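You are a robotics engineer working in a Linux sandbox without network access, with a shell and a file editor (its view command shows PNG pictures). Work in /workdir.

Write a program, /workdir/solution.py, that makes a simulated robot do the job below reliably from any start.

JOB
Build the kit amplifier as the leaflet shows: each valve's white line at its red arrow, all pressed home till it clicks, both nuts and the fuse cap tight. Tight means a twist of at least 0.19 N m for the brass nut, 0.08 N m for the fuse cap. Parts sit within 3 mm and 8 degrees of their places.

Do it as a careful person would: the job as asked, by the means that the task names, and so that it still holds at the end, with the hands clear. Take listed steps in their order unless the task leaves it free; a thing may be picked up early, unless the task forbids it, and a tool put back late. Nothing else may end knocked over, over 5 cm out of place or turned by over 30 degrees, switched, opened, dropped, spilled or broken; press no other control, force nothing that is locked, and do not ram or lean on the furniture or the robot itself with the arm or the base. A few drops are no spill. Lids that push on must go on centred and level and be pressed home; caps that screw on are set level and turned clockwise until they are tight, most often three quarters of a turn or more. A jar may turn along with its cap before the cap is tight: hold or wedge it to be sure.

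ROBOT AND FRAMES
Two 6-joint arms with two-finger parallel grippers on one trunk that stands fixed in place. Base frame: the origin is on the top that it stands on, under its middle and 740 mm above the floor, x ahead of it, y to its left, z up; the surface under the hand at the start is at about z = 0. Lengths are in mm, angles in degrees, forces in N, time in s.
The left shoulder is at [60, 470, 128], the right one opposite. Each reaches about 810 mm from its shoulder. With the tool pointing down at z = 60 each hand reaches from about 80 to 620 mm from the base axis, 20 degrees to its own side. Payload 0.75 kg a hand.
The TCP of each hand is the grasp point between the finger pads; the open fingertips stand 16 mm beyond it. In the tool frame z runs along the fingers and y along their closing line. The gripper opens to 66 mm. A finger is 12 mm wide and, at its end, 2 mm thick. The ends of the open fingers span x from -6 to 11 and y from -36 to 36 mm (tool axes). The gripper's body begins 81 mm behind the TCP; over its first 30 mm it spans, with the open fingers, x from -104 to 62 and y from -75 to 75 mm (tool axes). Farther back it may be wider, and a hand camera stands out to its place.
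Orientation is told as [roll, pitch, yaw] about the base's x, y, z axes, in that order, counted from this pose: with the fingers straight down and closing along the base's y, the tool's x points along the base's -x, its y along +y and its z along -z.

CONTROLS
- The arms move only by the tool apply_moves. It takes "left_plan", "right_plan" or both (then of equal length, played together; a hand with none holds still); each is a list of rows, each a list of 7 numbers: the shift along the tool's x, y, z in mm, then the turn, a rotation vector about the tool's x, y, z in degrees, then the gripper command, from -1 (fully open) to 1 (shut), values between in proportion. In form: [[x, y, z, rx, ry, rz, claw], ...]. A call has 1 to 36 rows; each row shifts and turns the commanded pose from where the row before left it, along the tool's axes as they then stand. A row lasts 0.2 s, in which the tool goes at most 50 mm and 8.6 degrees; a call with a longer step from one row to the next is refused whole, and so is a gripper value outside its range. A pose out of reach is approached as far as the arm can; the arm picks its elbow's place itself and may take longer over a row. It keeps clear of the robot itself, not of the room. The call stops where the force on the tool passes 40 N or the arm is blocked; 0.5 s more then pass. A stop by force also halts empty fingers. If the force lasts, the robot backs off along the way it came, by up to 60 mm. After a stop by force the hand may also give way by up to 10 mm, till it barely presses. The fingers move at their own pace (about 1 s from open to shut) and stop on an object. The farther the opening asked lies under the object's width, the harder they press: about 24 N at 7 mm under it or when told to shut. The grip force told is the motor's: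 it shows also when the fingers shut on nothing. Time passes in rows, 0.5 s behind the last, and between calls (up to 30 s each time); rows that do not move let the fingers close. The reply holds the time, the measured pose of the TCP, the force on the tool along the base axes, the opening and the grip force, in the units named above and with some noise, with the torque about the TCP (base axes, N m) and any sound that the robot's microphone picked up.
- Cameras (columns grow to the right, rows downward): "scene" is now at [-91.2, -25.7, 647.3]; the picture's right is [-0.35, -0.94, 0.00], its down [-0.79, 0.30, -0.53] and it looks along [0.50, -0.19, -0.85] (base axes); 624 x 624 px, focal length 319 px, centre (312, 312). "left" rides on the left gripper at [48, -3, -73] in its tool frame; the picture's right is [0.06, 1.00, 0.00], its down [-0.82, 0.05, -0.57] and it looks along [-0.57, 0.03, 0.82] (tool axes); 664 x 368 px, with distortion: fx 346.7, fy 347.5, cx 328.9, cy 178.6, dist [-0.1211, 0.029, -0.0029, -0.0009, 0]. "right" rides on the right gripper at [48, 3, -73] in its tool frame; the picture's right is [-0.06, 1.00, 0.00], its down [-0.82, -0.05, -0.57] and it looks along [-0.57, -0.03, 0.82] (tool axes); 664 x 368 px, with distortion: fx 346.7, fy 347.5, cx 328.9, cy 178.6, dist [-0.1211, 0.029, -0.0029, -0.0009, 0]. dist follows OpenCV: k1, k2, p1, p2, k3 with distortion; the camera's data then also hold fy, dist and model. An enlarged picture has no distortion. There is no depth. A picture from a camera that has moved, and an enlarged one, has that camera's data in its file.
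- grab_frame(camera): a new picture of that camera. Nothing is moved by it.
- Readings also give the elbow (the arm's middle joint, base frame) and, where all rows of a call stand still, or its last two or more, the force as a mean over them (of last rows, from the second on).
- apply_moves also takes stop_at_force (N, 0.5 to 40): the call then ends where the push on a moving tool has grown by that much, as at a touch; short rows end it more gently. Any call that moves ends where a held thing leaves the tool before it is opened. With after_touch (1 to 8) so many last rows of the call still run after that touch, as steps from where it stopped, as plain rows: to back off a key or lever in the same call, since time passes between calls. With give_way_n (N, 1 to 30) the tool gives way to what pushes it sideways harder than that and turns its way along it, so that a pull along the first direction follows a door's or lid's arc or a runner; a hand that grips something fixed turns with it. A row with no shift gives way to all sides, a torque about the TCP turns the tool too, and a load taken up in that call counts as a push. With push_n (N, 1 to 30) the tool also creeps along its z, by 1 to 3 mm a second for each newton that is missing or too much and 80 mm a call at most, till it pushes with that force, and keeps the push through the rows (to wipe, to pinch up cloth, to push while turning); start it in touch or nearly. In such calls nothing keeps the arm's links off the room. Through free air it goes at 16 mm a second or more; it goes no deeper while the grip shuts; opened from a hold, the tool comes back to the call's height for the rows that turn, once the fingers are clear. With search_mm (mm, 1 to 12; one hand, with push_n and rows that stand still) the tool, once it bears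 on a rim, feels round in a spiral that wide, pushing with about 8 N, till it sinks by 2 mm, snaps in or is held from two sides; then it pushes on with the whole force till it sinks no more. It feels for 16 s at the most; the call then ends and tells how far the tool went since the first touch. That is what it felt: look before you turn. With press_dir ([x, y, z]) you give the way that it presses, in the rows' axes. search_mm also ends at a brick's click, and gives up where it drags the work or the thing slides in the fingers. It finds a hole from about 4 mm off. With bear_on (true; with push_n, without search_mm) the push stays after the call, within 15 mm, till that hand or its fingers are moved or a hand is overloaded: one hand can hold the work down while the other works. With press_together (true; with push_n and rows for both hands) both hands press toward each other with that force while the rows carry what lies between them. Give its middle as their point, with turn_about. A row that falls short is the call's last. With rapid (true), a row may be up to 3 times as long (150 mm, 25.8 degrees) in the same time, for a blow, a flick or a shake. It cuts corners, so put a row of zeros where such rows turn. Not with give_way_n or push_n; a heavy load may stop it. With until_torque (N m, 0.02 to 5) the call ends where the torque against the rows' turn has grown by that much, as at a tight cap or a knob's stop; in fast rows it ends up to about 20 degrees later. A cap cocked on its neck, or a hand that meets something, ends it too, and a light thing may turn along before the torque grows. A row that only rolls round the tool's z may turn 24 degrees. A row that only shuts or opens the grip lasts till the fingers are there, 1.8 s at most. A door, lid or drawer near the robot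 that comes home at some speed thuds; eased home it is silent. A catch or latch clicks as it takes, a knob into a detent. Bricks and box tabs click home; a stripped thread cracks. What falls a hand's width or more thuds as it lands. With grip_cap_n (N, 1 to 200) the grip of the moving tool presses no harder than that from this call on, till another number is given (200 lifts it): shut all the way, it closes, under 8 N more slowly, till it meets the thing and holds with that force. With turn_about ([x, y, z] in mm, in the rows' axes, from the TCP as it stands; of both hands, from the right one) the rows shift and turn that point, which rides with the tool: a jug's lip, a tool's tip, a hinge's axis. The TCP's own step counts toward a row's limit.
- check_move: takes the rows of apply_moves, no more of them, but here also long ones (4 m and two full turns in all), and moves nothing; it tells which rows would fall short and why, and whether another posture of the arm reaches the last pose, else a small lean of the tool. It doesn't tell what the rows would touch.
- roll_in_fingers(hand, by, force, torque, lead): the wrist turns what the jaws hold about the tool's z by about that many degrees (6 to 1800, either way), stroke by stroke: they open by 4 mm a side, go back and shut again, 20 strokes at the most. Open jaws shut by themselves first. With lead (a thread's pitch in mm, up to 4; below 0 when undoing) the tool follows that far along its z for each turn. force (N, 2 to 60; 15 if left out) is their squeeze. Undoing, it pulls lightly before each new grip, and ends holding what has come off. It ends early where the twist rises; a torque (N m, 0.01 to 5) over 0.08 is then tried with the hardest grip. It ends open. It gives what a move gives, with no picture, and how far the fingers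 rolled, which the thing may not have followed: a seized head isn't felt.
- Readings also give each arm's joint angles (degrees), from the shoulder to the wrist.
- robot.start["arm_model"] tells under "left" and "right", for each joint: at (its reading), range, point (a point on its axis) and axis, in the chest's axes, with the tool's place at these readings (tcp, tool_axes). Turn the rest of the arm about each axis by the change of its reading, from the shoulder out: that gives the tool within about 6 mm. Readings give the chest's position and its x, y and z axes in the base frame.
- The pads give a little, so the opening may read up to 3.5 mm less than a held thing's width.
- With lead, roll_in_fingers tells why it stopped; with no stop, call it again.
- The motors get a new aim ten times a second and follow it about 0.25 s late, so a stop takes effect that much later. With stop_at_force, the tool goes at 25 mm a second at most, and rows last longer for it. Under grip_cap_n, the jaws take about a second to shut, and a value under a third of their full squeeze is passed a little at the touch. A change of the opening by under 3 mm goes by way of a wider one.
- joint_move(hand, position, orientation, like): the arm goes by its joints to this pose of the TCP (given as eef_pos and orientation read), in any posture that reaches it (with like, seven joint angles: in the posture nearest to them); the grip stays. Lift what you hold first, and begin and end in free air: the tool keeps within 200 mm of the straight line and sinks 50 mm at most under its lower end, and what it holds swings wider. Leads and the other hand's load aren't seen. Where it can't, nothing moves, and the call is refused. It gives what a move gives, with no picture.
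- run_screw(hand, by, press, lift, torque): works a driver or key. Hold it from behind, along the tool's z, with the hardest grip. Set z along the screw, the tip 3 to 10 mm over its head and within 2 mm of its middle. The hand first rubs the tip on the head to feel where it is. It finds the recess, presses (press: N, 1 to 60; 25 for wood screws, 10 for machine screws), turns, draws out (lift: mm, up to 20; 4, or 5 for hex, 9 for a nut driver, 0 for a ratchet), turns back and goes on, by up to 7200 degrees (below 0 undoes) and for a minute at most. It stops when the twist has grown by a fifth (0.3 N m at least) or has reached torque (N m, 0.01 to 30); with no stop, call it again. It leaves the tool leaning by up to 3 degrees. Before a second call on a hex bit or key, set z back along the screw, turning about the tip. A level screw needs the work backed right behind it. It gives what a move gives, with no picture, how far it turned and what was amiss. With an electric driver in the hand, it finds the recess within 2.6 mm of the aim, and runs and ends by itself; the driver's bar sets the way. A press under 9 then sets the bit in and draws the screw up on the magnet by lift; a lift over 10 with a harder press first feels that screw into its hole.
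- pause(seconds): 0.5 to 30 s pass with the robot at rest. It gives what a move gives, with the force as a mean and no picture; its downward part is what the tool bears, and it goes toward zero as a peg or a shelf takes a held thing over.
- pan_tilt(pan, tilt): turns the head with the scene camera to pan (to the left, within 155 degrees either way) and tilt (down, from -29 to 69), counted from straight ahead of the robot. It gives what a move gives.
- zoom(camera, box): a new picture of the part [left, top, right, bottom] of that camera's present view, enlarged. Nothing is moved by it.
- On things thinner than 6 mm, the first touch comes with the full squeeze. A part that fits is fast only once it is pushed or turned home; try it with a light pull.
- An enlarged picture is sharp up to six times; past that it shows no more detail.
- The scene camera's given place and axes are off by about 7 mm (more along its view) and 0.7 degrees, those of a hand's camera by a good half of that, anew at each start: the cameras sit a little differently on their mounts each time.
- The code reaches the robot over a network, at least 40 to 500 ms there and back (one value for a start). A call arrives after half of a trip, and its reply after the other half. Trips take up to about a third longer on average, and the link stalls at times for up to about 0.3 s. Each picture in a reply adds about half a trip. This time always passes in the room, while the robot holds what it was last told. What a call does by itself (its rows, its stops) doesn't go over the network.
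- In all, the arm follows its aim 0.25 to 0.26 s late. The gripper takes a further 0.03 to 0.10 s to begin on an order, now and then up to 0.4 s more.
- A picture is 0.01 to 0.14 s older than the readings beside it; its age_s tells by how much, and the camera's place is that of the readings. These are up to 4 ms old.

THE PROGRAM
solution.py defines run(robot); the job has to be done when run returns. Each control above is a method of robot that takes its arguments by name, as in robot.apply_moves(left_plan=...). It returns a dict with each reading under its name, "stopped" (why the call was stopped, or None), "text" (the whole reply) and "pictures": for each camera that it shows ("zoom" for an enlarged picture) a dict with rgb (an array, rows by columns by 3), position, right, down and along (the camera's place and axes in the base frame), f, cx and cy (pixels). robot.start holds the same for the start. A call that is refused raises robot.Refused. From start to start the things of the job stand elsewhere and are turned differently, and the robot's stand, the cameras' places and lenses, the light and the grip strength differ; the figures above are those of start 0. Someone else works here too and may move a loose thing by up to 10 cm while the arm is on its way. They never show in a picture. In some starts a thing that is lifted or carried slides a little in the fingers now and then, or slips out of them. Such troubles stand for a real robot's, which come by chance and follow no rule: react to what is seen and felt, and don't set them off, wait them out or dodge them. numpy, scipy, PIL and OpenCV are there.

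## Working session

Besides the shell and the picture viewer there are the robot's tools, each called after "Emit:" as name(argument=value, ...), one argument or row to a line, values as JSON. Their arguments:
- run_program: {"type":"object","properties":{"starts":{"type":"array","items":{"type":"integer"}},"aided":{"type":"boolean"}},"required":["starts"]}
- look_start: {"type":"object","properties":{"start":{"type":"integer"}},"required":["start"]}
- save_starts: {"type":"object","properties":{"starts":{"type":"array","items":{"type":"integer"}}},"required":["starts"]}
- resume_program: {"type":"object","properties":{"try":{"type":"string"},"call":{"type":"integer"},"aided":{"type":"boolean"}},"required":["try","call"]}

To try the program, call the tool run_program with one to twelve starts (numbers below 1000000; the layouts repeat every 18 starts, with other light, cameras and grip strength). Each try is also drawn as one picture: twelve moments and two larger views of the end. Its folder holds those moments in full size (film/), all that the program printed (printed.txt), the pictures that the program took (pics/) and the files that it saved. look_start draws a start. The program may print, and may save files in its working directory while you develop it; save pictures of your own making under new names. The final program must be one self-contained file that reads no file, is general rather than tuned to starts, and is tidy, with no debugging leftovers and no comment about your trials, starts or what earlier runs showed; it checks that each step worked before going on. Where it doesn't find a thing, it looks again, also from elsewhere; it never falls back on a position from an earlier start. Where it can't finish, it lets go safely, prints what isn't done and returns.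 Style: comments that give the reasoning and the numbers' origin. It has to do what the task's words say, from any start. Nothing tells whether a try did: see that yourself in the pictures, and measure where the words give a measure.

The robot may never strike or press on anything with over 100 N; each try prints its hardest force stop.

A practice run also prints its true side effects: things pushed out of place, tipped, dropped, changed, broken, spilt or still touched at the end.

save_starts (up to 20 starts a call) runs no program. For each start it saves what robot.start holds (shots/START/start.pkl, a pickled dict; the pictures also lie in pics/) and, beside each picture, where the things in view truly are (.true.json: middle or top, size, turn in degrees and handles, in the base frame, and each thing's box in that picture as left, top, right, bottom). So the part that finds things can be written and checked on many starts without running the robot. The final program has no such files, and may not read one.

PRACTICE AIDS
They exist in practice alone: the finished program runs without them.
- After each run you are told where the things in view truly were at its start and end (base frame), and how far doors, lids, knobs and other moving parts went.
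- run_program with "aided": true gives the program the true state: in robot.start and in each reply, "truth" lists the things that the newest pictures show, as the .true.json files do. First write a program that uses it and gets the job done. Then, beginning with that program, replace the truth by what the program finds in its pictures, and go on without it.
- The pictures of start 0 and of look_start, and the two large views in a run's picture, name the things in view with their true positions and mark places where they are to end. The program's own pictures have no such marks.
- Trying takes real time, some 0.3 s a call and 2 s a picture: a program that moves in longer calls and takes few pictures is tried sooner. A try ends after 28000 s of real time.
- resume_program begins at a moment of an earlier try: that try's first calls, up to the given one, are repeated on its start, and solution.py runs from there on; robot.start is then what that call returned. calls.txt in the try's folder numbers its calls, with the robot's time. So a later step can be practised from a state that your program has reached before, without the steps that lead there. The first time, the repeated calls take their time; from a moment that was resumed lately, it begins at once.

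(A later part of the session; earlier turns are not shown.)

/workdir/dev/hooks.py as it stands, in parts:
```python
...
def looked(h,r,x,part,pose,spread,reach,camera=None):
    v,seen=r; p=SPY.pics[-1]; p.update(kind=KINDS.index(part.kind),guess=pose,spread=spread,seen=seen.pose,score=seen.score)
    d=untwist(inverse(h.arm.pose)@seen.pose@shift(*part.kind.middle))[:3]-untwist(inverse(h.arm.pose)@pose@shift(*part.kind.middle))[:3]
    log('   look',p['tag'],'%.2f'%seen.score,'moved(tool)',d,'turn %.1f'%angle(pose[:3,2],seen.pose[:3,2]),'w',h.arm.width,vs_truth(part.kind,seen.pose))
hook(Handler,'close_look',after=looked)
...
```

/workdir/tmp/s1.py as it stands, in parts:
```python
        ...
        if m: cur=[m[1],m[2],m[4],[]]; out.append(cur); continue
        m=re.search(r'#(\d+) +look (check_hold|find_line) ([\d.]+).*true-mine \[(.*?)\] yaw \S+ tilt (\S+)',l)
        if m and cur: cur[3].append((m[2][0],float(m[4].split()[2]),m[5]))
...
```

```bash
cd /workdir; for s in 72 73 74 75 76 77 78 80 82 84; do echo == $s; grep -E " END " runs/023_start$s/log.txt | sed -E 's/.* END //; s/true-mine//; s/ +/ /g; s/yaw -?[0-9]+ tilt None/~/' | grep -E "capac|lens|knob|fuse|tilt [0-9]" | tr '\n' ';' | cut -c1-700; echo; done; cat runs/023_start76/printed.txt; ls runs/023_start76
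```

```text
== 72
transformer [0.1 0.1 0. ] yaw 54 tilt 0 z [50.0, 94.0];transformer [-0. -0. 0.] yaw 89 tilt 0 z [50.0, 94.0];brass nut [ 0.1 0.1 -0.3] yaw -177 tilt 0 z [94.0, 107.0];brass nut [-0. -0. -0.3] yaw -96 tilt 0 z [94.0, 107.0];capacitor [1.2 0.2 1.5] yaw 27 tilt 3 z [51.0, 111.0];capacitor [ 0.1 -0.1 0.5] yaw -94 tilt 0 z [51.0, 109.0];rectifier valve [-0. 0. 0.5] yaw 0 tilt 0 z [51.0, 153.0];small valve [-0.3 0.2 1. ] yaw 0 tilt 0 z [51.0, 108.0];small valve [-0.3 -0.2 1. ] yaw -1 tilt 0 z [51.0, 108.0];valve shield [-0.3 0.2 0. ] yaw 172 tilt 0 z [50.0, 98.0];valve shield [-0.3 -0.2 -0. ] yaw -37 tilt 0 z [50.0, 98.0];power valve [-0.5 0.5 1. ] yaw -1 tilt 0 z [51.0, 146.0];power valve [-0.4 -

== 73
transformer [ 0.6 -1. -0. ] yaw -116 tilt 0 z [50.0, 94.0];transformer [0.5 0.9 0. ] yaw 99 tilt 0 z [50.0, 94.0];brass nut [ 0.6 0. -0.3] yaw -14 tilt 0 z [94.0, 107.0];brass nut [-0.5 -0.1 -0.3] yaw 55 tilt 0 z [94.0, 107.0];capacitor [2.3 0.1 1.5] yaw -129 tilt 4 z [51.0, 111.0];capacitor [0. 0.2 0.5] yaw 94 tilt 0 z [51.0, 109.0];rectifier valve [0. 0.3 0.5] yaw 0 tilt 0 z [51.0, 153.0];small valve [ 0.2 -0.1 1. ] yaw 1 tilt 0 z [51.0, 108.0];small valve [0.5 0.2 1. ] yaw 2 tilt 0 z [51.0, 108.0];valve shield [ 0.2 -0.1 -0. ] yaw 71 tilt 0 z [50.0, 98.0];valve shield [ 0.5 0.2 -0. ] yaw 135 tilt 0 z [50.0, 98.0];power valve [-0.3 0.5 1. ] yaw 1 tilt 0 z [51.0, 146.0];power valve [0.9 0.1

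== 74
transformer [ 1. -0. 0.] yaw -40 tilt 0 z [50.0, 94.0];transformer [1. 1. 0.] yaw 161 tilt 0 z [50.0, 94.0];brass nut [ 0. 0. -0.3] yaw -131 tilt 0 z [94.0, 107.0];brass nut [ 0. 0. -0.3] yaw -152 tilt 0 z [94.0, 107.0];capacitor [-0. -0. 0.5] yaw 31 tilt 1 z [51.0, 110.0];capacitor [-0. -1. 1.5] yaw -118 tilt 2 z [51.0, 111.0];rectifier valve [-0. -0. 0.5] yaw -0 tilt 0 z [51.0, 153.0];small valve [-0. -0. 1.] yaw -0 tilt 0 z [51.0, 108.0];small valve [-0. -0. 1.] yaw -0 tilt 0 z [51.0, 108.0];valve shield [0. 0. 0.] yaw -170 tilt 0 z [50.0, 98.0];valve shield [0. 0. 0.] yaw 140 tilt 0 z [50.0, 98.0];power valve [-0. -0. 1.] yaw -0 tilt 0 z [51.0, 146.0];power valve [-0. -0. 1.] yaw 1 tilt 

== 75
transformer [-0. 0. 0.] yaw 98 tilt 0 z [50.0, 94.0];transformer [ 1. 1. -0.] yaw -111 tilt 0 z [50.0, 94.0];brass nut [ 0. -0. -0.3] yaw 123 tilt 0 z [94.0, 107.0];brass nut [ 0. -0. -0.3] yaw -61 tilt 0 z [94.0, 107.0];capacitor [-0. 0. 0.5] yaw 73 tilt 1 z [51.0, 110.0];capacitor [0. 1. 0.5] yaw 102 tilt 2 z [51.0, 110.0];rectifier valve [-0. 0. 0.5] yaw 0 tilt 0 z [51.0, 153.0];small valve [-0. 0. 1.] yaw 0 tilt 0 z [51.0, 108.0];small valve [-0. 0. 1.] yaw 0 tilt 0 z [51.0, 108.0];valve shield [0. 0. 0.] yaw -98 tilt 0 z [50.0, 98.0];valve shield [0. 0. 0.] yaw 157 tilt 0 z [50.0, 98.0];power valve [-0. 0. 1.] yaw 0 tilt 0 z [51.0, 146.0];power valve [-0. 0. 1.] yaw 0 tilt 0 z [51.0, 14

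== 76
transformer [-0. 0.1 -0. ] yaw -6 tilt 0 z [50.0, 94.0];transformer [ 0.2 0.8 -0. ] yaw 134 tilt 0 z [50.0, 94.0];brass nut [-0. 0.1 -0.3] yaw 100 tilt 0 z [94.0, 107.0];brass nut [ 0.2 -0.2 -0.3] yaw -135 tilt 0 z [94.0, 107.0];capacitor [-0.7 0.7 0.5] yaw -78 tilt 1 z [51.0, 110.0];capacitor [-0.1 0.8 0.5] yaw -114 tilt 1 z [51.0, 109.0];rectifier valve [0.1 0.1 0.5] yaw 1 tilt 0 z [51.0, 153.0];small valve [0.2 0.4 1. ] yaw 1 tilt 0 z [51.0, 108.0];small valve [-0.2 -0.5 1. ] yaw -0 tilt 0 z [51.0, 108.0];valve shield [ 0.2 0.4 -0. ] yaw -26 tilt 0 z [50.0, 98.0];valve shield [-0.2 -0.5 0. ] yaw -173 tilt 0 z [50.0, 98.0];power valve [-0.3 -0.5 1. ] yaw 1 tilt 0 z [51.0, 146.0];power valv

== 77
transformer [-1.4 -1.9 -0. ] yaw -176 tilt 0 z [50.0, 94.0];transformer [0.4 0.4 0. ] yaw -66 tilt 0 z [50.0, 94.0];brass nut [-1.4 -0.9 -0.3] yaw 42 tilt 0 z [94.0, 107.0];brass nut [-0.6 0.4 -0.3] yaw 35 tilt 0 z [94.0, 107.0];capacitor [-1.2 -1.2 0.5] yaw -165 tilt 1 z [51.0, 110.0];capacitor [-1. -1. 0.5] yaw 63 tilt 2 z [51.0, 110.0];rectifier valve [-0.4 0.2 0.5] yaw -0 tilt 0 z [51.0, 153.0];small valve [-0.4 0.3 1. ] yaw 3 tilt 0 z [51.0, 108.0];small valve [-0.2 -1. 1. ] yaw -0 tilt 0 z [51.0, 108.0];valve shield [-0.2 -1. -0. ] yaw -29 tilt 0 z [50.0, 98.0];valve shield [-0.4 0.3 0. ] yaw 119 tilt 0 z [50.0, 98.0];power valve [0.2 0.1 1. ] yaw 1 tilt 0 z [51.0, 146.0];power valve [

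== 78
transformer [-0. 0. -0.] yaw 120 tilt 0 z [50.0, 94.0];transformer [ 1.1 0.9 -0. ] yaw -94 tilt 0 z [50.0, 94.0];brass nut [-0. 0. -0.3] yaw 145 tilt 0 z [94.0, 107.0];brass nut [ 1.1 -0.1 -0.3] yaw 13 tilt 0 z [94.0, 107.0];capacitor [-0.1 -1.1 1.5] yaw 28 tilt 3 z [51.0, 111.0];capacitor [ 0.2 -0.2 1.5] yaw -170 tilt 0 z [52.0, 110.0];rectifier valve [0. 0. 0.5] yaw -0 tilt 0 z [51.0, 153.0];small valve [0.8 0.3 1. ] yaw -0 tilt 0 z [51.0, 108.0];small valve [0.2 0.3 1. ] yaw 1 tilt 0 z [51.0, 108.0];valve shield [ 0.2 0.3 -0. ] yaw -110 tilt 0 z [50.0, 98.0];valve shield [ 0.8 0.3 -0. ] yaw -10 tilt 0 z [50.0, 98.0];power valve [0.5 0.4 1. ] yaw -0 tilt 0 z [51.0, 146.0];power valve [-0.5

== 80
transformer [0.1 0.1 0. ] yaw 63 tilt 0 z [50.0, 94.0];transformer [2. 1. 0.] yaw -55 tilt 0 z [50.0, 94.0];brass nut [-0.9 0.1 -0.3] yaw 38 tilt 0 z [94.0, 107.0];brass nut [ 1. -0. -0.3] yaw -24 tilt 0 z [94.0, 107.0];capacitor [0.2 0.2 0.5] yaw -101 tilt 1 z [51.0, 110.0];capacitor [0.9 0.1 1.5] yaw 146 tilt 0 z [52.0, 110.0];rectifier valve [ 0. -0. 0.5] yaw 1 tilt 0 z [51.0, 153.0];small valve [ 0.2 -0.3 1. ] yaw 2 tilt 0 z [51.0, 108.0];small valve [-0.2 -0.3 1. ] yaw -0 tilt 0 z [51.0, 108.0];valve shield [ 0.2 -0.3 -0. ] yaw 123 tilt 0 z [50.0, 98.0];valve shield [-0.2 -0.3 -0. ] yaw -89 tilt 0 z [50.0, 98.0];power valve [ 1.5 -0.5 1. ] yaw 1 tilt 0 z [51.0, 146.0];power valve [-0.5 

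== 82
transformer [0. 0.5 0. ] yaw 69 tilt 0 z [50.0, 94.0];transformer [0.4 0.7 0. ] yaw -146 tilt 0 z [50.0, 94.0];brass nut [ 0. 0.5 -0.3] yaw 25 tilt 0 z [94.0, 107.0];brass nut [ 0.4 0.7 -0.3] yaw -59 tilt 0 z [94.0, 107.0];capacitor [-0.5 0.3 0.5] yaw 76 tilt 1 z [51.0, 110.0];capacitor [0. 1. 0.5] yaw 77 tilt 0 z [51.0, 109.0];rectifier valve [0.7 0.8 0.5] yaw 1 tilt 0 z [51.0, 153.0];small valve [0.4 0.3 1. ] yaw -2 tilt 0 z [51.0, 108.0];small valve [0.4 0.2 1. ] yaw 2 tilt 0 z [51.0, 108.0];valve shield [0.4 0.3 0. ] yaw 158 tilt 0 z [50.0, 98.0];valve shield [0.4 0.2 0. ] yaw -130 tilt 0 z [50.0, 98.0];power valve [ 0.5 -0.1 1. ] yaw -0 tilt 0 z [51.0, 146.0];power valve [0.2 0.4 1. ] y

== 84
transformer [1. 1. 0.] yaw 175 tilt 0 z [50.0, 94.0];transformer [ 0.9 -0.1 0. ] yaw -62 tilt 0 z [50.0, 94.0];brass nut [ 1. 1. -0.3] yaw -36 tilt 0 z [94.0, 107.0];brass nut [ 0.9 -1.1 -0.3] yaw 125 tilt 0 z [94.0, 107.0];capacitor [0.9 0.1 1.5] yaw 28 tilt 0 z [51.0, 110.0];capacitor [ 0.8 -0.2 0.5] yaw 13 tilt 1 z [51.0, 110.0];rectifier valve [ 1. -0. 0.5] yaw 1 tilt 0 z [51.0, 153.0];small valve [0.3 0.2 1. ] yaw 1 tilt 0 z [51.0, 108.0];small valve [0.3 0.8 1. ] yaw 2 tilt 0 z [51.0, 108.0];valve shield [0.3 0.2 0. ] yaw -178 tilt 0 z [50.0, 98.0];valve shield [0.3 0.8 0. ] yaw -97 tilt 0 z [50.0, 98.0];power valve [ 0.4 -0.5 1. ] yaw -0 tilt 0 z [51.0, 146.0];power valve [0.5 0.5 1. 

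real 3607 cpu 131 sim 1890 calls 1148 began 03:14 rss 381
calls.pkl
calls.txt
film
film.png
log.txt
pics
pics.pkl
printed.txt
solution.py
```

View /workdir/runs/023_start76/film.png

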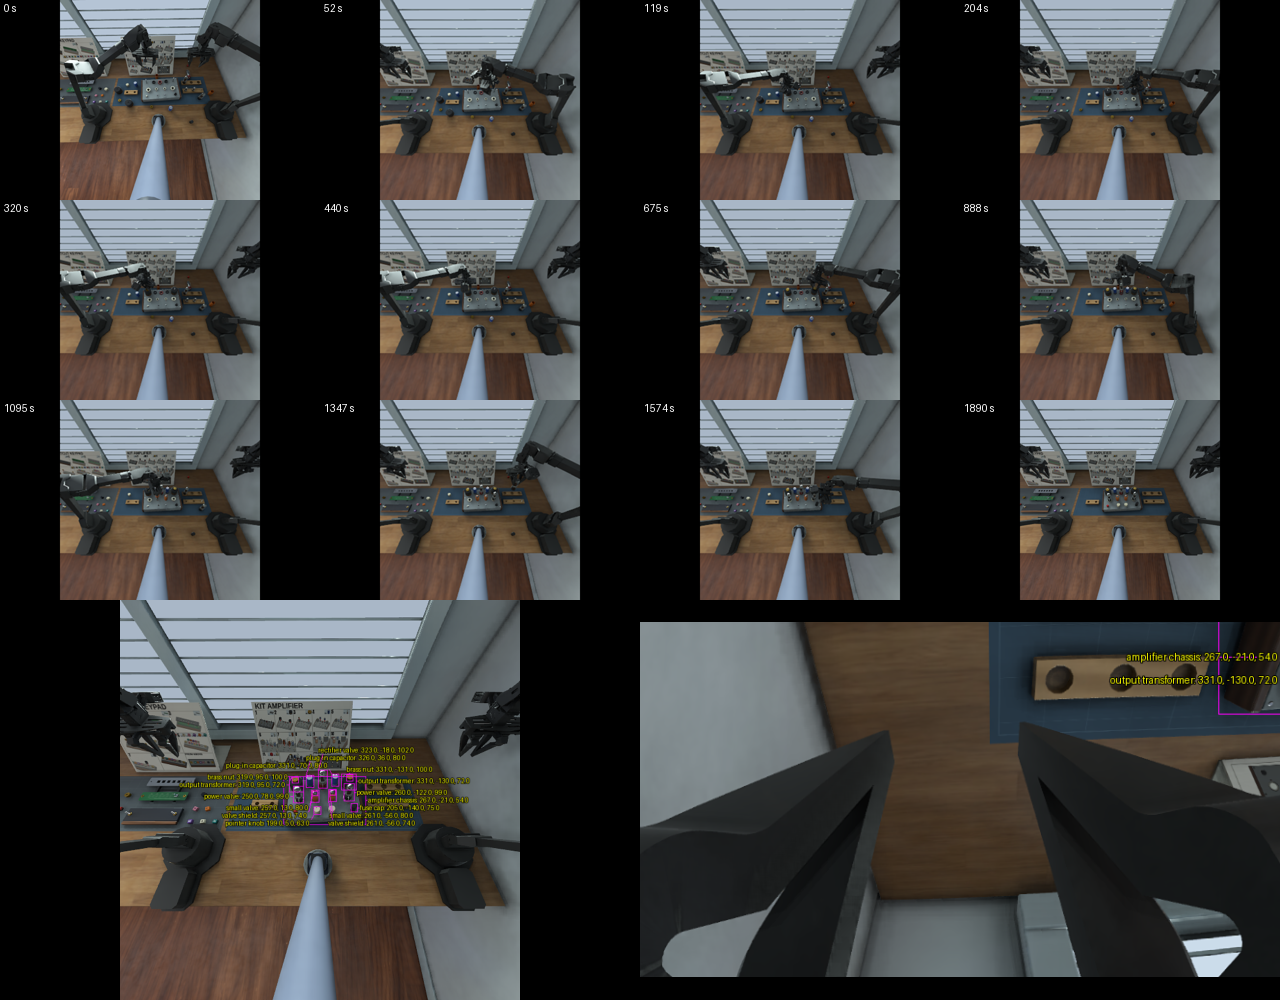

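```bash
cd /workdir; for s in 72 78 80 86; do echo == $s; awk '/PICK capacitor/{p=1} /PICK rectifier/{p=0} p' runs/023_start$s/log.txt | grep -vE "chassis (left|right|scene)" | sed -E 's/ +/ /g; s/moved\(tool\)/mv/; s/true-mine/tm/' | cut -c1-175; done
```

```text
== 72
 754.1 #434 PICK capacitor right at [155.1 -24.4 29. ] lean 0 tilt 0 open 46.0 score 0.91
 764.1 #437 look locate 0.81 mv [ 0.3 0.1 -0. ] turn 0.0 w 46.4 tm [0. 0.2 0.1] yaw -178 tilt 0 z [0.0, 58.0]
 775.4 #444 MOUNT capacitor [53. 62.]
 784.9 #447 look check_hold 0.79 mv [ 0.4 -0. -0.2] turn 0.7 w 26.6 tm [1.2 1.4 2.2] yaw -178 tilt 1 z [69.0, 128.0]
 795.0 #453 dip(5) -2.1 miss [0.4 0.3] [-0.8 0.1 6.1 0.1 0.5 -0.1] F [-2.7, -3.4, -1.1] [0.09, -0.08, -0.05] w 26.7 
 798.9 #455 lower -2 [-3.7 0.1 2.3 -0.4 0.9 -0.1] F [2.1, 2.5, 5.3] [-0.18, -0.13, 0.03] w 26.7 
 800.9 #456 press 11 [-4.4 -0.1 1.9 -0.7 1.2 -0.2] F [1.26, -0.68, 10.96] [-0.3, 0.08, 0.04] w 26.7 unsynced
 812.0 #457 [apply_moves] the right tool went since the first touch: [-1.8, -2.3, -3.1] | heard: snap | stopped in row 2 (right hand): it sank and bears again, or is held from
 812.0 #457 press 8 {'search_mm': 5} [-2.1 0.5 -1. -1.7 1.6 0.1] F [0.9, -1.25, 9.39] [0.04, -0.12, -0.04] w 26.7 unsynced
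 812.0 #457 inserted True ['snap'] tool lean 2
 816.5 #462 look confirm 0.62 mv [ 1.4 1. -0.1] turn 0.2 w 45.6 tm [0.5 0.6 1.4] yaw 27 tilt 5 z [50.0, 112.0]
 816.5 #462 mounted tm [2.2 0.2 1.5] yaw 27 tilt 5 z [50.0, 112.0] likeness 0.46
 816.5 #462 PICK capacitor left at [489.3 180.7 29. ] lean 0 tilt 25 open 46.0 score 0.93
 829.4 #465 look locate 0.84 mv [-1.6 2.9 0.7] turn 0.0 w 45.6 tm [-2.3 -0.8 0.1] yaw -5 tilt 0 z [0.0, 58.0]
 837.8 #470 MOUNT capacitor [-53. 62.]
 843.4 #472 look check_hold 0.74 mv [-1.5 -0.4 0.4] turn 0.2 w 26.5 tm [ 0.5 -0.9 -0.3] yaw -5 tilt 0 z [70.0, 128.0]
 853.5 #478 dip(5) -0.8 miss [-0.3 0.2] [-0. 0.6 7.4 0.2 0.1 -0.1] F [-1.2, 6.1, -1.8] [-0.09, 0.03, -0.02] w 26.5 
 870.9 #489 dip(9) -0.4 miss [ 0.2 -1.8] [ 1.4 -0.4 7.8 -0. -0.4 -0.1] F [-0.8, 2.9, -2.4] [-0.16, -0.15, 0.04] w 26.5 
 883.4 #497 dip(6) -0.3 miss [0.5 0. ] [ 2.3 -0.7 7.9 -0.3 -0.8 0.2] F [-0.6, 2.1, -2.3] [-0.22, -0.02, -0.04] w 26.5 
 892.2 #502 dip(3) -0.2 miss [0.2 0.3] [ 1.6 -0.1 8. -0.4 -0.1 0.2] F [-0.1, -2.6, -0.2] [-0.19, 0.05, 0.02] w 26.5 
 900.7 #507 dip(3) 0.7 miss [-0.4 -0.3] [ 0. -2.2 8.9 -0.3 -0.4 -0.2] F [0.0, 0.8, -0.1] [-0.1, 0.05, -0.03] w 26.5 
 910.8 #513 dip(4) 0.5 miss [-0.6 0.1] [-1.4 0.6 8.7 -0.2 -0.1 -0.1] F [0.0, 3.7, -1.1] [-0.11, -0.09, -0.02] w 26.5 
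 922.3 #520 dip(5) -1.0 miss [-0.2 0.5] [ 3.4 -1.2 7.2 -0.2 -0.1 0.1] F [1.3, -1.9, 0.4] [0.15, 0.04, -0.06] w 26.5 
 935.0 #528 dip(6) 0.2 miss [0.1 0.1] [ 1.8 -0.1 8.4 0.2 -1. -0. ] F [-1.5, 1.6, -0.4] [-0.09, 0.03, -0.05] w 26.5 
 944.0 #529 [apply_moves] the left tool went since the first touch: [0.0, -0.8, -5.2] | heard: snap | stopped in row 2 (left hand): it sank and bears again, or is held from tw
 944.0 #529 press 8 {'search_mm': 5} [ 5. -2.2 1.2 -0.5 -2. -0.5] F [-0.06, -0.14, 8.24] [0.27, 0.07, 0.0] w 26.5 unsynced
 944.0 #529 inserted True ['snap'] tool lean 27
 948.7 #534 look confirm 0.61 mv [-4.1 -0.1 2. ] turn 0.5 w 45.7 tm [0.1 2.5 1.4] yaw -64 tilt 5 z [50.0, 112.0]
 948.7 #534 TROUBLE the capacitor stands askew ['confirm', 'mount', 'deliver', 'advance', 'build']
 948.7 #534 RECOVER
 948.7 #534 SURVEY
 955.8 #545 missing [] racks 3 leaflets 2 fallen ['small valve'] min score 0.56
 955.8 #545 PICK capacitor right at [ 162.2 -123.2 79.8] lean 0 tilt 0 open 46.0 score 0.93
 970.9 #547 look locate 0.60 mv [ 0. -0.3 0. ] turn 0.0 w 45.6 tm [0.3 2.9 1.4] yaw -64 tilt 5 z [50.0, 112.0]
 980.9 #553 [apply_moves] heard: pop
 980.9 #553 MOUNT capacitor [-53. 62.]
 983.4 #555 look check_hold 0.66 mv [ 0.2 0.1 -0. ] turn 0.5 w 26.9 tm [-0.6 1.1 1.2] yaw -64 tilt 3 z [69.0, 129.0]
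 991.8 #560 dip(4) -1.6 miss [0.5 0.3] [ 0.5 0.9 6.6 0.1 -0. 0.2] F [1.0, 1.9, 2.6] [-0.05, 0.11, 0.01] w 26.6 
 998.9 #564 dip(2) -1.7 miss [-0.1 0.1] [-0.9 0.5 6.5 -0.1 -0.4 0.3] F [-2.0, -4.7, 1.3] [0.1, -0.08, -0.03] w 26.5 
1007.4 #569 dip(3) -3.3 miss [ 0.2 -0.1] [ 1.7 -1. 4.9 -0.1 -0.3 0.4] F [-0.1, -3.1, -0.5] [0.08, 0.04, 0.07] w 26.5 
1009.4 #570 lower -2 [ 1.4 -0.2 2. 0.3 -0. 0.2] F [-0.9, -1.0, 5.3] [-0.13, 0.06, -0.02] w 26.5 
1011.5 #571 press 11 [ 0.8 0.2 -0.7 0.7 0. 0.3] F [-0.64, -2.23, 9.99] [-0.34, 0.16, 0.0] w 26.5 unsynced
1013.5 #572 [apply_moves] heard: snap
1013.5 #572 press 11 [ 0.8 0.1 -2.1 0.7 0. 0.3] F [-0.91, -3.84, 12.69] [-0.29, 0.11, 0.04] w 26.5 unsynced
1013.5 #572 inserted True ['snap', 'pop', 'snap'] tool lean 0
1018.2 #577 look confirm 0.81 mv [ 0. -0. 0.2] turn 0.2 w 45.5 tm [ 0.2 -0.1 0.7] yaw -94 tilt 1 z [51.0, 109.0]
1018.2 #577 mounted tm [ 0.1 -0.1 0.5] yaw -94 tilt 1 z [51.0, 109.0] likeness 0.81
== 78
 787.3 #467 PICK capacitor left at [406.9 89.6 29. ] lean 0 tilt 12 open 46.0 score 0.88
 799.7 #470 look locate 0.77 mv [ 1.7 -1.4 -0.3] turn 0.0 w 45.9 tm [ 1.1 -0.8 -0.1] yaw -31 tilt 0 z [0.0, 58.0]
 814.1 #480 MOUNT capacitor [-53. 62.]
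 818.0 #482 look check_hold 0.68 mv [-0.3 0.2 -0.1] turn 0.7 w 26.5 tm [ 1. -0.9 -1.4] yaw -32 tilt 2 z [66.0, 125.0]
 823.2 #485 dip(2) 2.4 miss [-0. -0.1] [ 1.4 -1.4 10.6 -0.2 -0.3 -0. ] F [-2.1, 1.8, 3.0] [-0.02, -0.04, 0.03] w 26.5 
 832.7 #491 dip(4) -1.4 miss [0.1 0.1] [-0.7 1.3 6.8 0.3 -0.1 -0.2] F [0.3, -0.3, 1.2] [0.01, 0.14, 0.02] w 26.5 
 836.5 #493 lower -2 [ 0.1 -0.8 5.1 -0.4 -0.5 -0.1] F [1.2, -3.6, 5.9] [0.25, 0.18, 0.1] w 26.9 
 838.5 #494 press 11 [ 2.1 -4.8 3.3 -1.3 -1.4 -0. ] F [0.96, -3.95, 9.57] [0.09, 0.12, 0.1] w 26.9 unsynced
 850.4 #495 [apply_moves] the left tool went since the first touch: [0.2, -1.0, -2.3] | stopped in row 2 (left hand): it sank and bears again, or is held from two sides
 850.4 #495 press 8 {'search_mm': 5} [ 2.6 -5.5 1.1 -1.5 -1. -1. ] F [-2.07, -0.58, 9.59] [-0.07, 0.11, -0.03] w 26.9 unsynced
 852.3 #496 press 16 [ 2.8 -6.7 0.9 -2.2 -1.9 -0.7] F [-0.39, 1.41, 12.65] [0.32, 0.29, 0.01] w 26.9 unsynced
 852.3 #496 inserted False [] tool lean 14
 854.2 #497 lower 18 F [-1.7, 0.8, -10.5] [-0.2, -0.02, -0.01] w 26.9 unsynced
 855.2 #499 look check_hold 0.65 mv [-0.1 0.7 0. ] turn 0.3 w 26.9 tm [1.2 0.2 1.2] yaw -32 tilt 3 z [53.0, 113.0]
 862.1 #503 dip(3) -1.7 miss [ 0.1 -0.4] [ 1.1 -0.9 6.5 -0.1 0.2 -0.6] F [0.7, -2.9, 0.2] [0.0, 0.11, 0.05] w 26.9 
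 865.9 #505 lower -2 [ 1. -1.2 5.3 -0.3 -0.5 -0.4] F [-0.1, -1.7, 4.3] [0.23, 0.17, 0.06] w 26.9 
 867.8 #506 press 11 [ 3.2 -5.7 3.5 -1.3 -1.5 -0.3] F [0.22, -2.81, 9.07] [0.24, 0.18, 0.06] w 26.9 unsynced
 877.3 #507 [apply_moves] the left tool went since the first touch: [-0.7, 2.4, -3.5] | heard: snap | stopped in row 2 (left hand): it sank and bears again, or is held from tw
 877.3 #507 press 8 {'search_mm': 5} [ 2.5 -4.4 -0.2 -2. -2.3 -0.7] F [-1.13, -1.42, 9.18] [0.12, 0.22, -0.1] w 26.9 unsynced
 877.3 #507 inserted True ['snap'] tool lean 18
 881.8 #512 look confirm 0.66 mv [-1.7 -0.6 0.6] turn 0.8 w 46.6 tm [0.4 0.7 1.6] yaw 28 tilt 4 z [50.0, 111.0]
 881.8 #512 mounted tm [-0.1 -1.1 1.5] yaw 28 tilt 4 z [50.0, 111.0] likeness 0.50
 881.8 #512 PICK capacitor right at [ 97. 128.7 29. ] lean 0 tilt 12 open 46.0 score 0.93
 895.6 #515 look locate 0.83 mv [ 1.4 1.1 -0.3] turn 0.0 w 46.0 tm [ 0.3 0.4 -0.2] yaw 55 tilt 0 z [0.0, 58.0]
 906.2 #522 MOUNT capacitor [53. 62.]
 911.1 #524 look check_hold 0.33 mv [-7.9 -1.7 1.8] turn 0.5 w 26.5 tm [ 5. -6.1 -13.7] yaw 60 tilt 0 z [59.0, 117.0]
 927.4 #533 dip(8) -3.1 miss [0.3 0.2] [ 0.5 -0.1 5.1 -0.4 0.6 -0.1] F [0.2, 1.1, 0.5] [0.02, 0.07, -0.03] w 26.5 
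 929.3 #534 lower -2 [ 0.7 0.1 4.1 -0. -0.5 -0. ] F [-2.0, -3.9, 5.1] [-0.23, 0.01, -0.05] w 26.5 
 931.2 #535 press 11 [ 0.8 0.8 2.4 0.2 -0.8 0. ] F [-1.25, -2.89, 10.86] [-0.52, 0.22, 0.07] w 26.5 unsynced
 935.9 #536 [apply_moves] the right tool went since the first touch: [-0.1, -0.2, -2.7] | heard: snap | stopped in row 2 (right hand): it sank and bears again, or is held from
 935.9 #536 press 8 {'search_mm': 5} [ 1.1 0.9 -0.4 0.4 -1. 0.1] F [-1.36, -2.22, 10.03] [0.02, 0.05, 0.01] w 26.5 unsynced
 935.9 #536 inserted True ['snap'] tool lean 13
 940.2 #541 look confirm 0.79 mv [-0.3 0.2 0.1] turn 0.4 w 45.6 tm [ 0.6 -0.3 1.5] yaw -170 tilt 0 z [52.0, 110.0]
 940.2 #541 mounted tm [ 0.2 -0.2 1.5] yaw -170 tilt 0 z [52.0, 110.0] likeness 0.77
== 80
 784.3 #453 PICK capacitor left at [412.2 327.4 29. ] lean 0 tilt 12 open 46.0 score 0.88
 796.2 #456 look locate 0.76 mv [ 0.2 0.3 -0. ] turn 0.0 w 46.2 tm [-3.1 -0.9 -0.1] yaw -147 tilt 0 z [0.0, 58.0]
 806.2 #462 MOUNT capacitor [-53. 62.]
 811.1 #464 look check_hold 0.70 mv [-0.9 0.1 0.1] turn 0.7 w 26.6 tm [-0.3 0. -0.2] yaw -146 tilt 0 z [69.0, 127.0]
 827.4 #474 dip(9) 0.2 miss [-1.2 1.3] [ 0.7 0.2 8.4 0.3 -0.2 -0.2] F [-2.9, 3.6, -2.8] [-0.19, -0.14, -0.06] w 26.6 
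 844.6 #485 dip(9) -0.9 miss [ 0.6 -0.5] [ 0.6 0.3 7.3 0. -0.8 -0.3] F [1.1, -1.2, -0.1] [0.11, 0.06, -0.02] w 26.5 
 856.3 #492 dip(5) 1.3 miss [0.4 0.5] [ 2.3 -0.5 9.5 0. -0.2 -0.6] F [-4.8, 4.5, -1.2] [-0.07, 0.01, 0.05] w 26.9 
 863.6 #496 dip(2) -0.6 miss [0.1 0.4] [ 2.2 -0.2 7.6 -0.3 -0.5 -0.1] F [0.7, -2.0, -0.2] [0.0, 0.07, -0.01] w 26.9 
 875.3 #503 dip(5) -1.1 miss [ 0.7 -0.5] [ 2.3 -0.5 7.1 0.1 -0.4 0. ] F [0.1, 0.3, -0.5] [-0.15, -0.01, -0.06] w 26.4 
 879.3 #505 lower -2 [ 4.4 -1.1 5.3 -0.2 -1.5 -0.2] F [2.0, -2.8, 2.1] [-0.06, -0.16, 0.07] w 26.3 
 881.4 #506 press 11 [ 7.1 -2.2 4.6 -0.5 -2.6 -0.1] F [2.52, -3.47, 9.93] [0.15, 0.11, 0.0] w 26.5 unsynced
 889.9 #507 [apply_moves] the left tool went since the first touch: [-2.2, 4.0, -4.4] | heard: snap | stopped in row 2 (left hand): it sank and bears again, or is held from tw
 889.9 #507 press 8 {'search_mm': 5} [ 2.2 -0.5 -0.1 -0.2 -2.1 0.2] F [0.87, -0.63, 9.35] [-0.02, 0.01, -0.02] w 26.5 unsynced
 889.9 #507 inserted True ['snap'] tool lean 15
 894.3 #512 look confirm 0.78 mv [-0.7 0.1 0.3] turn 1.4 w 45.7 tm [-0.3 -0.2 0.6] yaw -101 tilt 1 z [51.0, 110.0]
 894.3 #512 mounted tm [ 0.2 -0.8 0.5] yaw -101 tilt 1 z [51.0, 110.0] likeness 0.69
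 894.3 #512 PICK capacitor left at [166.5 335.8 13.7] lean 90 tilt 45 open 46.0 score 0.70
 902.7 #514 look locate 0.58 mv [-0.2 0.1 -0.8] turn 0.2 w 45.7 tm [-3.9 -1.9 -0.2] yaw -45 tilt 90 z [-6.0, 34.0]
 911.1 #520 look check_hold 0.79 mv [-0.1 -0. 0.3] turn 0.2 w 26.7 tm [-3.5 -1.5 0.3] yaw -67 tilt 90 z [18.0, 58.0]
 911.1 #520 SET DOWN [ 75. -215. 0.]
 919.8 #522 look check_hold 0.79 mv [ 1. -0.1 -0.2] turn 0.2 w 26.7 tm [ 3. -3.7 -2.9] yaw -44 tilt 2 z [5.0, 65.0]
 924.8 #524 dip(2) 3.0 miss [-0.9 -0.1] F [0.4, 2.2, -0.2] [-0.16, 0.01, 0.03] w 26.7 
 928.2 #526 PICK capacitor right at [ 73.5 -216.4 29. ] lean 0 tilt 0 open 46.0 score 0.70
 941.1 #529 look locate 0.82 mv [-0.2 1.3 0. ] turn 0.0 w 46.3 tm [ 2.4 -3.5 -0.1] yaw -45 tilt 0 z [0.0, 58.0]
 949.8 #534 MOUNT capacitor [53. 62.]
 959.1 #537 look check_hold 0.72 mv [-0.7 0.2 -0.2] turn 0.9 w 26.7 tm [ 0.3 1.3 -0.8] yaw -44 tilt 2 z [64.0, 123.0]
 970.9 #544 dip(6) -1.1 miss [0. 0.5] [ 0.2 0.3 7.1 0.7 0.2 -0.4] F [1.4, 1.5, 0.7] [-0.12, 0.05, 0.02] w 26.7 
 984.0 #552 dip(6) -0.8 miss [-0.6 -0.3] [-1.1 -0.7 7.4 0.3 0.4 -0.1] F [-0.9, -2.0, -2.0] [0.13, -0.24, -0.02] w 26.7 
1001.2 #563 dip(9) 0.5 miss [-0.5 -0.8] [0.3 1. 8.7 0.2 0.2 0.1] F [-5.5, -5.6, -2.0] [0.12, -0.04, 0.02] w 26.7 
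1011.2 #569 dip(4) -0.7 miss [ 0.1 -0.4] [-0.5 0.1 7.5 -0. -0.2 -0.1] F [4.0, 5.8, 4.5] [-0.04, 0.12, 0.0] w 26.7 
1018.7 #573 dip(2) 0.7 miss [-0.2 -0.2] [ 1.9 -1.6 8.9 0.1 -0.2 0. ] F [5.3, 5.5, 5.0] [-0.09, 0.12, -0.03] w 26.7 
1030.3 #580 dip(5) 0.9 miss [-0.7 -0.1] [-2.4 -1.7 9.1 0.6 -0.1 0.1] F [-1.6, -1.8, 1.4] [-0.02, -0.16, -0.02] w 26.7 
1044.4 #589 dip(7) 0.4 miss [-0.3 0. ] [ 2.7 2.1 8.6 0.5 -0.1 -0.2] F [-2.0, -2.0, 0.8] [0.07, -0.01, -0.01] w 26.7 
1056.7 #596 dip(5) 0.0 miss [-0.8 -0. ] [ 0.2 0.5 8.2 0.6 -0.1 -0.1] F [2.4, 2.8, 0.8] [-0.18, -0.03, -0.04] w 26.7 
1062.1 #597 [apply_moves] the right tool went since the first touch: [0.0, -0.1, -4.7] | heard: snap | stopped in row 2 (right hand): it sank and bears again, or is held from 
1062.1 #597 press 8 {'search_mm': 5} [ 0.3 0.1 1.5 0.2 -0.7 0.1] F [-0.51, -0.83, 9.02] [0.12, -0.06, -0.01] w 26.7 unsynced
1062.1 #597 inserted True ['snap'] tool lean 1
1066.8 #602 look confirm 0.80 mv [-0.4 0. -0.1] turn 0.4 w 45.7 tm [ 1.2 -0.1 1.4] yaw 146 tilt 0 z [52.0, 110.0]
1066.8 #602 mounted tm [0.9 0.1 1.5] yaw 146 tilt 0 z [52.0, 110.0] likeness 0.77
== 86
 733.1 #461 PICK capacitor right at [118.3 116.2 29. ] lean 0 tilt 12 open 46.0 score 0.92
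 746.2 #464 look locate 0.84 mv [ 0.2 0.5 -0. ] turn 0.0 w 46.2 tm [0.6 0.1 0.1] yaw -69 tilt 0 z [0.0, 58.0]
 758.4 #473 MOUNT capacitor [53. 62.]
 763.2 #475 look check_hold 0.70 mv [-0.6 0.7 0.2] turn 1.4 w 26.6 tm [-0.2 -0.1 1.6] yaw -69 tilt 1 z [67.0, 125.0]
 775.4 #484 dip(8) -2.9 miss [0.5 0.4] [ 0.1 -0.1 5.3 0.1 0.7 -0. ] F [-2.7, -2.7, -0.2] [-0.01, 0.1, 0.07] w 26.6 
 777.2 #485 lower -2 [-0. 0.4 4.2 -0. -0.2 0. ] F [-3.5, -4.5, 6.8] [-0.23, 0.18, -0.04] w 26.6 
 779.0 #486 press 11 [ 0.4 0.1 2.6 0. -0.5 -0. ] F [-3.77, -4.08, 10.01] [-0.43, 0.35, -0.02] w 26.6 unsynced
 783.4 #487 [apply_moves] the right tool went since the first touch: [-0.3, 0.1, -4.0] | heard: snap | stopped in row 2 (right hand): it sank and bears again, or is held from 
 783.4 #487 press 8 {'search_mm': 5} [ 0.6 0.6 -1.5 0.1 -0.5 0.1] F [-5.25, -5.98, 9.99] [0.18, -0.12, -0.02] w 26.7 unsynced
 783.4 #487 inserted True ['snap'] tool lean 14
 787.6 #492 look confirm 0.78 mv [ 0.2 -0.4 -0.1] turn 0.7 w 45.7 tm [-0.5 -0.1 0.5] yaw 71 tilt 1 z [51.0, 110.0]
 787.6 #492 mounted tm [ 0. -0. 0.5] yaw 71 tilt 1 z [51.0, 110.0] likeness 0.71
 787.6 #492 PICK capacitor left at [ 90. 174.6 29. ] lean 0 tilt 12 open 46.0 score 0.92
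 798.0 #495 look locate 0.82 mv [ 0.3 0.8 -0.1] turn 0.0 w 46.3 tm [-0.4 -0. 0. ] yaw -84 tilt 0 z [0.0, 58.0]
 806.5 #501 MOUNT capacitor [-53. 62.]
 811.4 #503 look check_hold 0.72 mv [-0.2 0.4 -0.2] turn 0.7 w 26.5 tm [ 0.4 -1.1 -1.1] yaw -84 tilt 0 z [70.0, 129.0]
 821.3 #510 dip(6) -0.7 miss [-0.5 -0.7] [-0.1 -0.6 7.5 -0. 0.5 0.7] F [-0.6, 2.3, -1.3] [-0.03, -0.16, 0.0] w 26.5 
 833.8 #519 dip(7) 0.4 miss [ 0. -0.3] [ 0.3 1. 8.6 0.1 -0.1 0. ] F [0.2, 0.0, 2.1] [0.12, 0.07, 0.0] w 26.5 
 839.9 #523 dip(2) -1.1 miss [0. 0.1] [ 0.2 -1.2 7.1 0.5 -0. -0. ] F [-5.1, 9.0, -3.2] [-0.17, -0.06, -0.06] w 26.5 
 855.0 #534 dip(9) 0.4 miss [-0.9 1.2] [ 1.5 0.4 8.6 0.7 -0.2 -0.3] F [-3.2, 5.7, 0.5] [-0.07, -0.12, 0.01] w 26.5 
 868.2 #544 dip(8) 0.4 miss [-0.2 0.6] [-0.9 1.5 8.6 0.7 -0.1 0.2] F [-4.9, 7.7, -0.9] [-0.07, -0.08, 0.0] w 26.5 
 880.8 #553 dip(7) 0.6 miss [-0. -0.9] [-0.2 3.7 8.8 0. -0.1 -0.3] F [-2.4, 3.7, -0.4] [-0.08, 0.06, 0.0] w 26.5 
 893.2 #562 dip(7) -1.3 miss [0.1 0.1] [ 0.1 -1.9 6.9 0.3 -0. 0.2] F [-2.9, 3.5, -1.7] [-0.1, -0.07, 0.0] w 26.5 
 899.1 #566 dip(2) -0.0 miss [0.2 0.2] [ 0.2 -0.3 8.2 0. -0.1 -0.2] F [-0.8, 0.7, -0.8] [0.01, -0.05, -0.01] w 26.5 
 906.7 #567 [apply_moves] the left tool went since the first touch: [0.9, -1.2, -5.2] | heard: snap | stopped in row 2 (left hand): it sank and bears again, or is held from tw
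 906.7 #567 press 8 {'search_mm': 5} [ 0.3 -3.8 1.2 -1.4 -0. -0.4] F [1.53, -2.83, 8.22] [-0.1, -0.05, -0.01] w 26.5 unsynced
 906.7 #567 inserted True ['snap'] tool lean 13
 910.6 #572 look confirm 0.61 mv [-4.2 0.5 1. ] turn 0.5 w 45.7 tm [-0.6 1.6 1.5] yaw 38 tilt 5 z [51.0, 111.0]
 910.6 #572 TROUBLE the capacitor stands askew ['confirm', 'mount', 'deliver', 'advance', 'build']
 910.6 #572 RECOVER
 910.6 #572 SURVEY
```

```bash
cd /workdir; grep -n "CAPACITOR" src/*.py | cut -c1-200; grep -n -A12 "^CAPACITOR = " src/35_parts.py; sed -n '/def dip/,/def wind/p' src/40_arm.py
```

```text
src/30_chassis.py:10:CAPACITOR_SOCKETS = [(-53, 62), (53, 62)]
src/30_chassis.py:18:SOCKETS = ([(at, 14.75, 8.7, 8.4, None) for at in CAPACITOR_SOCKETS]
src/35_parts.py:102:CAPACITOR = Kind("capacitor", 2, [(8, 0), (8, 8), (14, 8), (14, 58)],
src/35_parts.py:136:KINDS = [TRANSFORMER, NUT, CAPACITOR, RECTIFIER, SMALL_VALVE, SHIELD, POWER_VALVE, FUSE, FUSE_CAP,
src/37_furniture.py:57:         Rack(57, [(y, 9, 8, (CAPACITOR,)) for y in (-33, 33)])]
src/38_finding.py:124:    if kind in (TRANSFORMER, NUT, CAPACITOR, FUSE_CAP, KNOB):
src/70_plan.py:11:         CAPACITOR: [(41, 5), (38, 11)], RECTIFIER: [(88, 11), (63, 11)],
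src/75_handling.py:10:LATCHED = CAPACITOR, RECTIFIER, SMALL_VALVE, SHIELD, POWER_VALVE, JEWEL, KNOB
src/75_handling.py:312:        if (part.kind in (CAPACITOR, *BASES) and seen.score > 0.45 and not part.reseated
src/80_job.py:10:              (CAPACITOR, CAPACITOR_SOCKETS, 50.5, [58.7]), (RECTIFIER, [RECTIFIER_SOCKET], 50.5, [60.7]),
102:CAPACITOR = Kind("capacitor", 2, [(8, 0), (8, 8), (14, 8), (14, 58)],
103-                 [(14, 8), (14, 13.2), (14, 16.4), (14, 58), (11.5, 58)], [(14, 8, 58)],
104-                 [((14, 20, 14, 55), BLUE), ((10, 58, 1, 58), WHITE)])
105-RECTIFIER = Kind("rectifier valve", 1,
106-                 [(9.3, 0), (9.3, 10), (16, 10), (16, 28.5), (13.5, 28.5), (18.3, 63), (13, 82),
107-                  (12.7, 94), (10, 98), (3, 102)],
108-                 [(16, 10), (16, 28.5), (11.6, 38), (11.6, 81.5), (11, 92.5)],
109-                 [(16, 10, 28.5), (6, 38, 81), (11.6, 81, 82), (11, 92.5, 95.5), (8, 95, 98)],
110-                 [((16, 12, 16, 27), BRICK)],
111-                 [(11, 92.5), (9.8, 96), (3.5, 99)])
112-POWER_VALVE = Kind("power valve", 2,
113-                   [(9.3, 0), (9.3, 10), (16, 10), (16, 28.3), (14.6, 28.3), (14.6, 83), (12.5, 90),
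114-                    (4, 95)],
    def dip(self, goal, point, above, below, within=0.5):
        """Lets a point of the tool frame down through where a goal puts it, from so far above to so
        far below, by the shoulder alone. Returns how far above that place it ends.

        Joints that move together get out of step by their friction, which throws the point a
        millimetre aside. One joint keeps to its arc, and drags nothing if it is held up.
        """
        q, target = self.reach(goal), put(goal, point)
        down = np.degrees(1 / length((target - self.shoulder)[:2])) * np.eye(6)[1]
        start = self.pose_at(q - above * down)
        self.line(start, 4, touching=True)
        self.settle(start, within, point, unit(put(start, point) - target))
        drop = put(self.pose, point)[2] - target[2] + below
        self.follow(np.linspace(self.q, self.q + drop * down, int(abs(drop) / 1.6) + 2)[1:], touching=True)
        return put(self.pose, point)[2] - target[2]

    def nudge_down(self, below):
        """Asks the shoulder for half a degree (3 to 5 N) more than a dip that fell short by so much."""
        down = np.degrees(below / length((self.pose[:3, 3] - self.shoulder)[:2])) + 0.5
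        self.follow([self.q + share * down * np.eye(6)[1] for share in (0.6, 0.8, 1)], touching=True)

    def undip(self, height):
        """Lifts the tool by the shoulder alone."""
        up = -np.degrees(height / length((self.pose[:3, 3] - self.shoulder)[:2])) * np.eye(6)[1]
        self.follow(np.linspace(self.q, self.q + up, int(height / 4) + 2)[1:], touching=True)

    def sweep(self, *stops):
        """Joint angles from here through the stops, one set for each row, slower at the end."""
        path, q = [], self.q
        for stop in stops:
            marks = [self.pose_at(q + (stop - q) * k / 4) for k in range(5)]
            steps = np.array([untwist(inverse(a) @ b) for a, b in zip(marks, marks[1:])])
            count = int(4 * max(length(steps[:, :3]).max() / 40, length(steps[:, 3:]).max() / 7.5)) + 1
            path += [q + (stop - q) * (k + 1) / count for k in range(count)]
            q = stop
        before = path[-2] if len(path) > 1 else self.q
        return np.array(path[:-1] + [before + 0.7 * (q - before), q])

    def line(self, goal, step, touching=False):
        """Goes straight to a pose, by at most so many mm a row."""
        if not touching:
            self.sync()
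        start = self.pose
        whole = untwist(inverse(start) @ goal)
        count = int(max(length(whole[:3]) / step, length(whole[3:]) / 6)) + 1
        self.follow([self.reach(between(start, goal, (k + 1) / count)) for k in range(count)], touching)

    def rise(self, height):
        """Lifts the command straight up from wherever a push has left it."""
        rows = int(height / 4) + 1
        self.command = lifted(self.command, height)
        return self.send([[*map(float, height / rows * self.stated[2, :3]), 0.0, 0.0, 0.0, self.claw]] * rows)

    def still(self, count):
        return [[0.0] * 6 + [self.claw]] * count

    def press(self, force, rows=6, **options):
        """Pushes straight down, however the tool leans."""
        return self.send(self.still(rows), push_n=force, press_dir=(-self.pose[2, :3]).tolist(), **options)

    def set_opening(self, width):
        """The fingers follow during the next rows."""
        self.claw = float(np.clip(1 - 2 * width / OPENING, -1, 1))

    def jaws(self, width):
        self.set_opening(width)
        self.send(self.still(1))
```

```bash
cd /workdir; cat dev/pv.py | head -30; RAW=1 python3 dev/pv.py 023_start80 514 520 522 602 512 537
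```

```text
"""pv.py RUN n n n : montage of logged pictures with the fits drawn"""
import sys; sys.path[:0]=['/workdir/dev']
from data import *
def load(run): return pickle.load(open('/workdir/runs/%s/pics.pkl'%run,'rb'))
def pview(p):
    pic=dict(p['p']); pic['rgb']=cv2.imdecode(pic['png'],1); v=mkview(pic,p['cam'],p['pose'])
    for name,(pose,w) in p['tool'].items():
        if p['cam'] in('scene',name):
            for h in hand_pieces(w)[:None if p['cam']=='scene' else 4]: v.cover(put(pose,corners(h)))
    return v
def render(p,dots=True):
    v=pview(p); img=v.rgb.copy()
    if dots:
        cs,_=cv2.findContours(v.covered,cv2.RETR_LIST,cv2.CHAIN_APPROX_SIMPLE); cv2.drawContours(img,cs,-1,(0,120,255),1)
        if 'seen' in p:
            k=KINDS[p['kind']]
            for pose,col in((p['guess'],(255,0,255)),(p['seen'],(0,255,0))):
                px,_=in_picture(v,moved(pose,k.outline(put(inverse(pose),v.eye))))
                for q in px[v.shows(px,0)]: cv2.circle(img,tuple(map(int,q.round())),1,col,-1)
        else: img=draw(v,moved(p['chassis'],chassis_outline(put(inverse(p['chassis']),v.eye))),img)
    cv2.putText(img,'%d %s'%(p['n'],p['tag']),(5,15),0,.5,(255,255,0),1); return img
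if __name__=='__main__':
    P=load(sys.argv[1]); dots=not os.environ.get('RAW'); ims=[render([p for p in P if p['n']==int(n)][-1],dots) for n in sys.argv[2:]]
    mont(ims,'/workdir/tmp/v.png',min(len(ims),int(os.environ.get('COLS',2))),float(os.environ.get('SC',1)))
```

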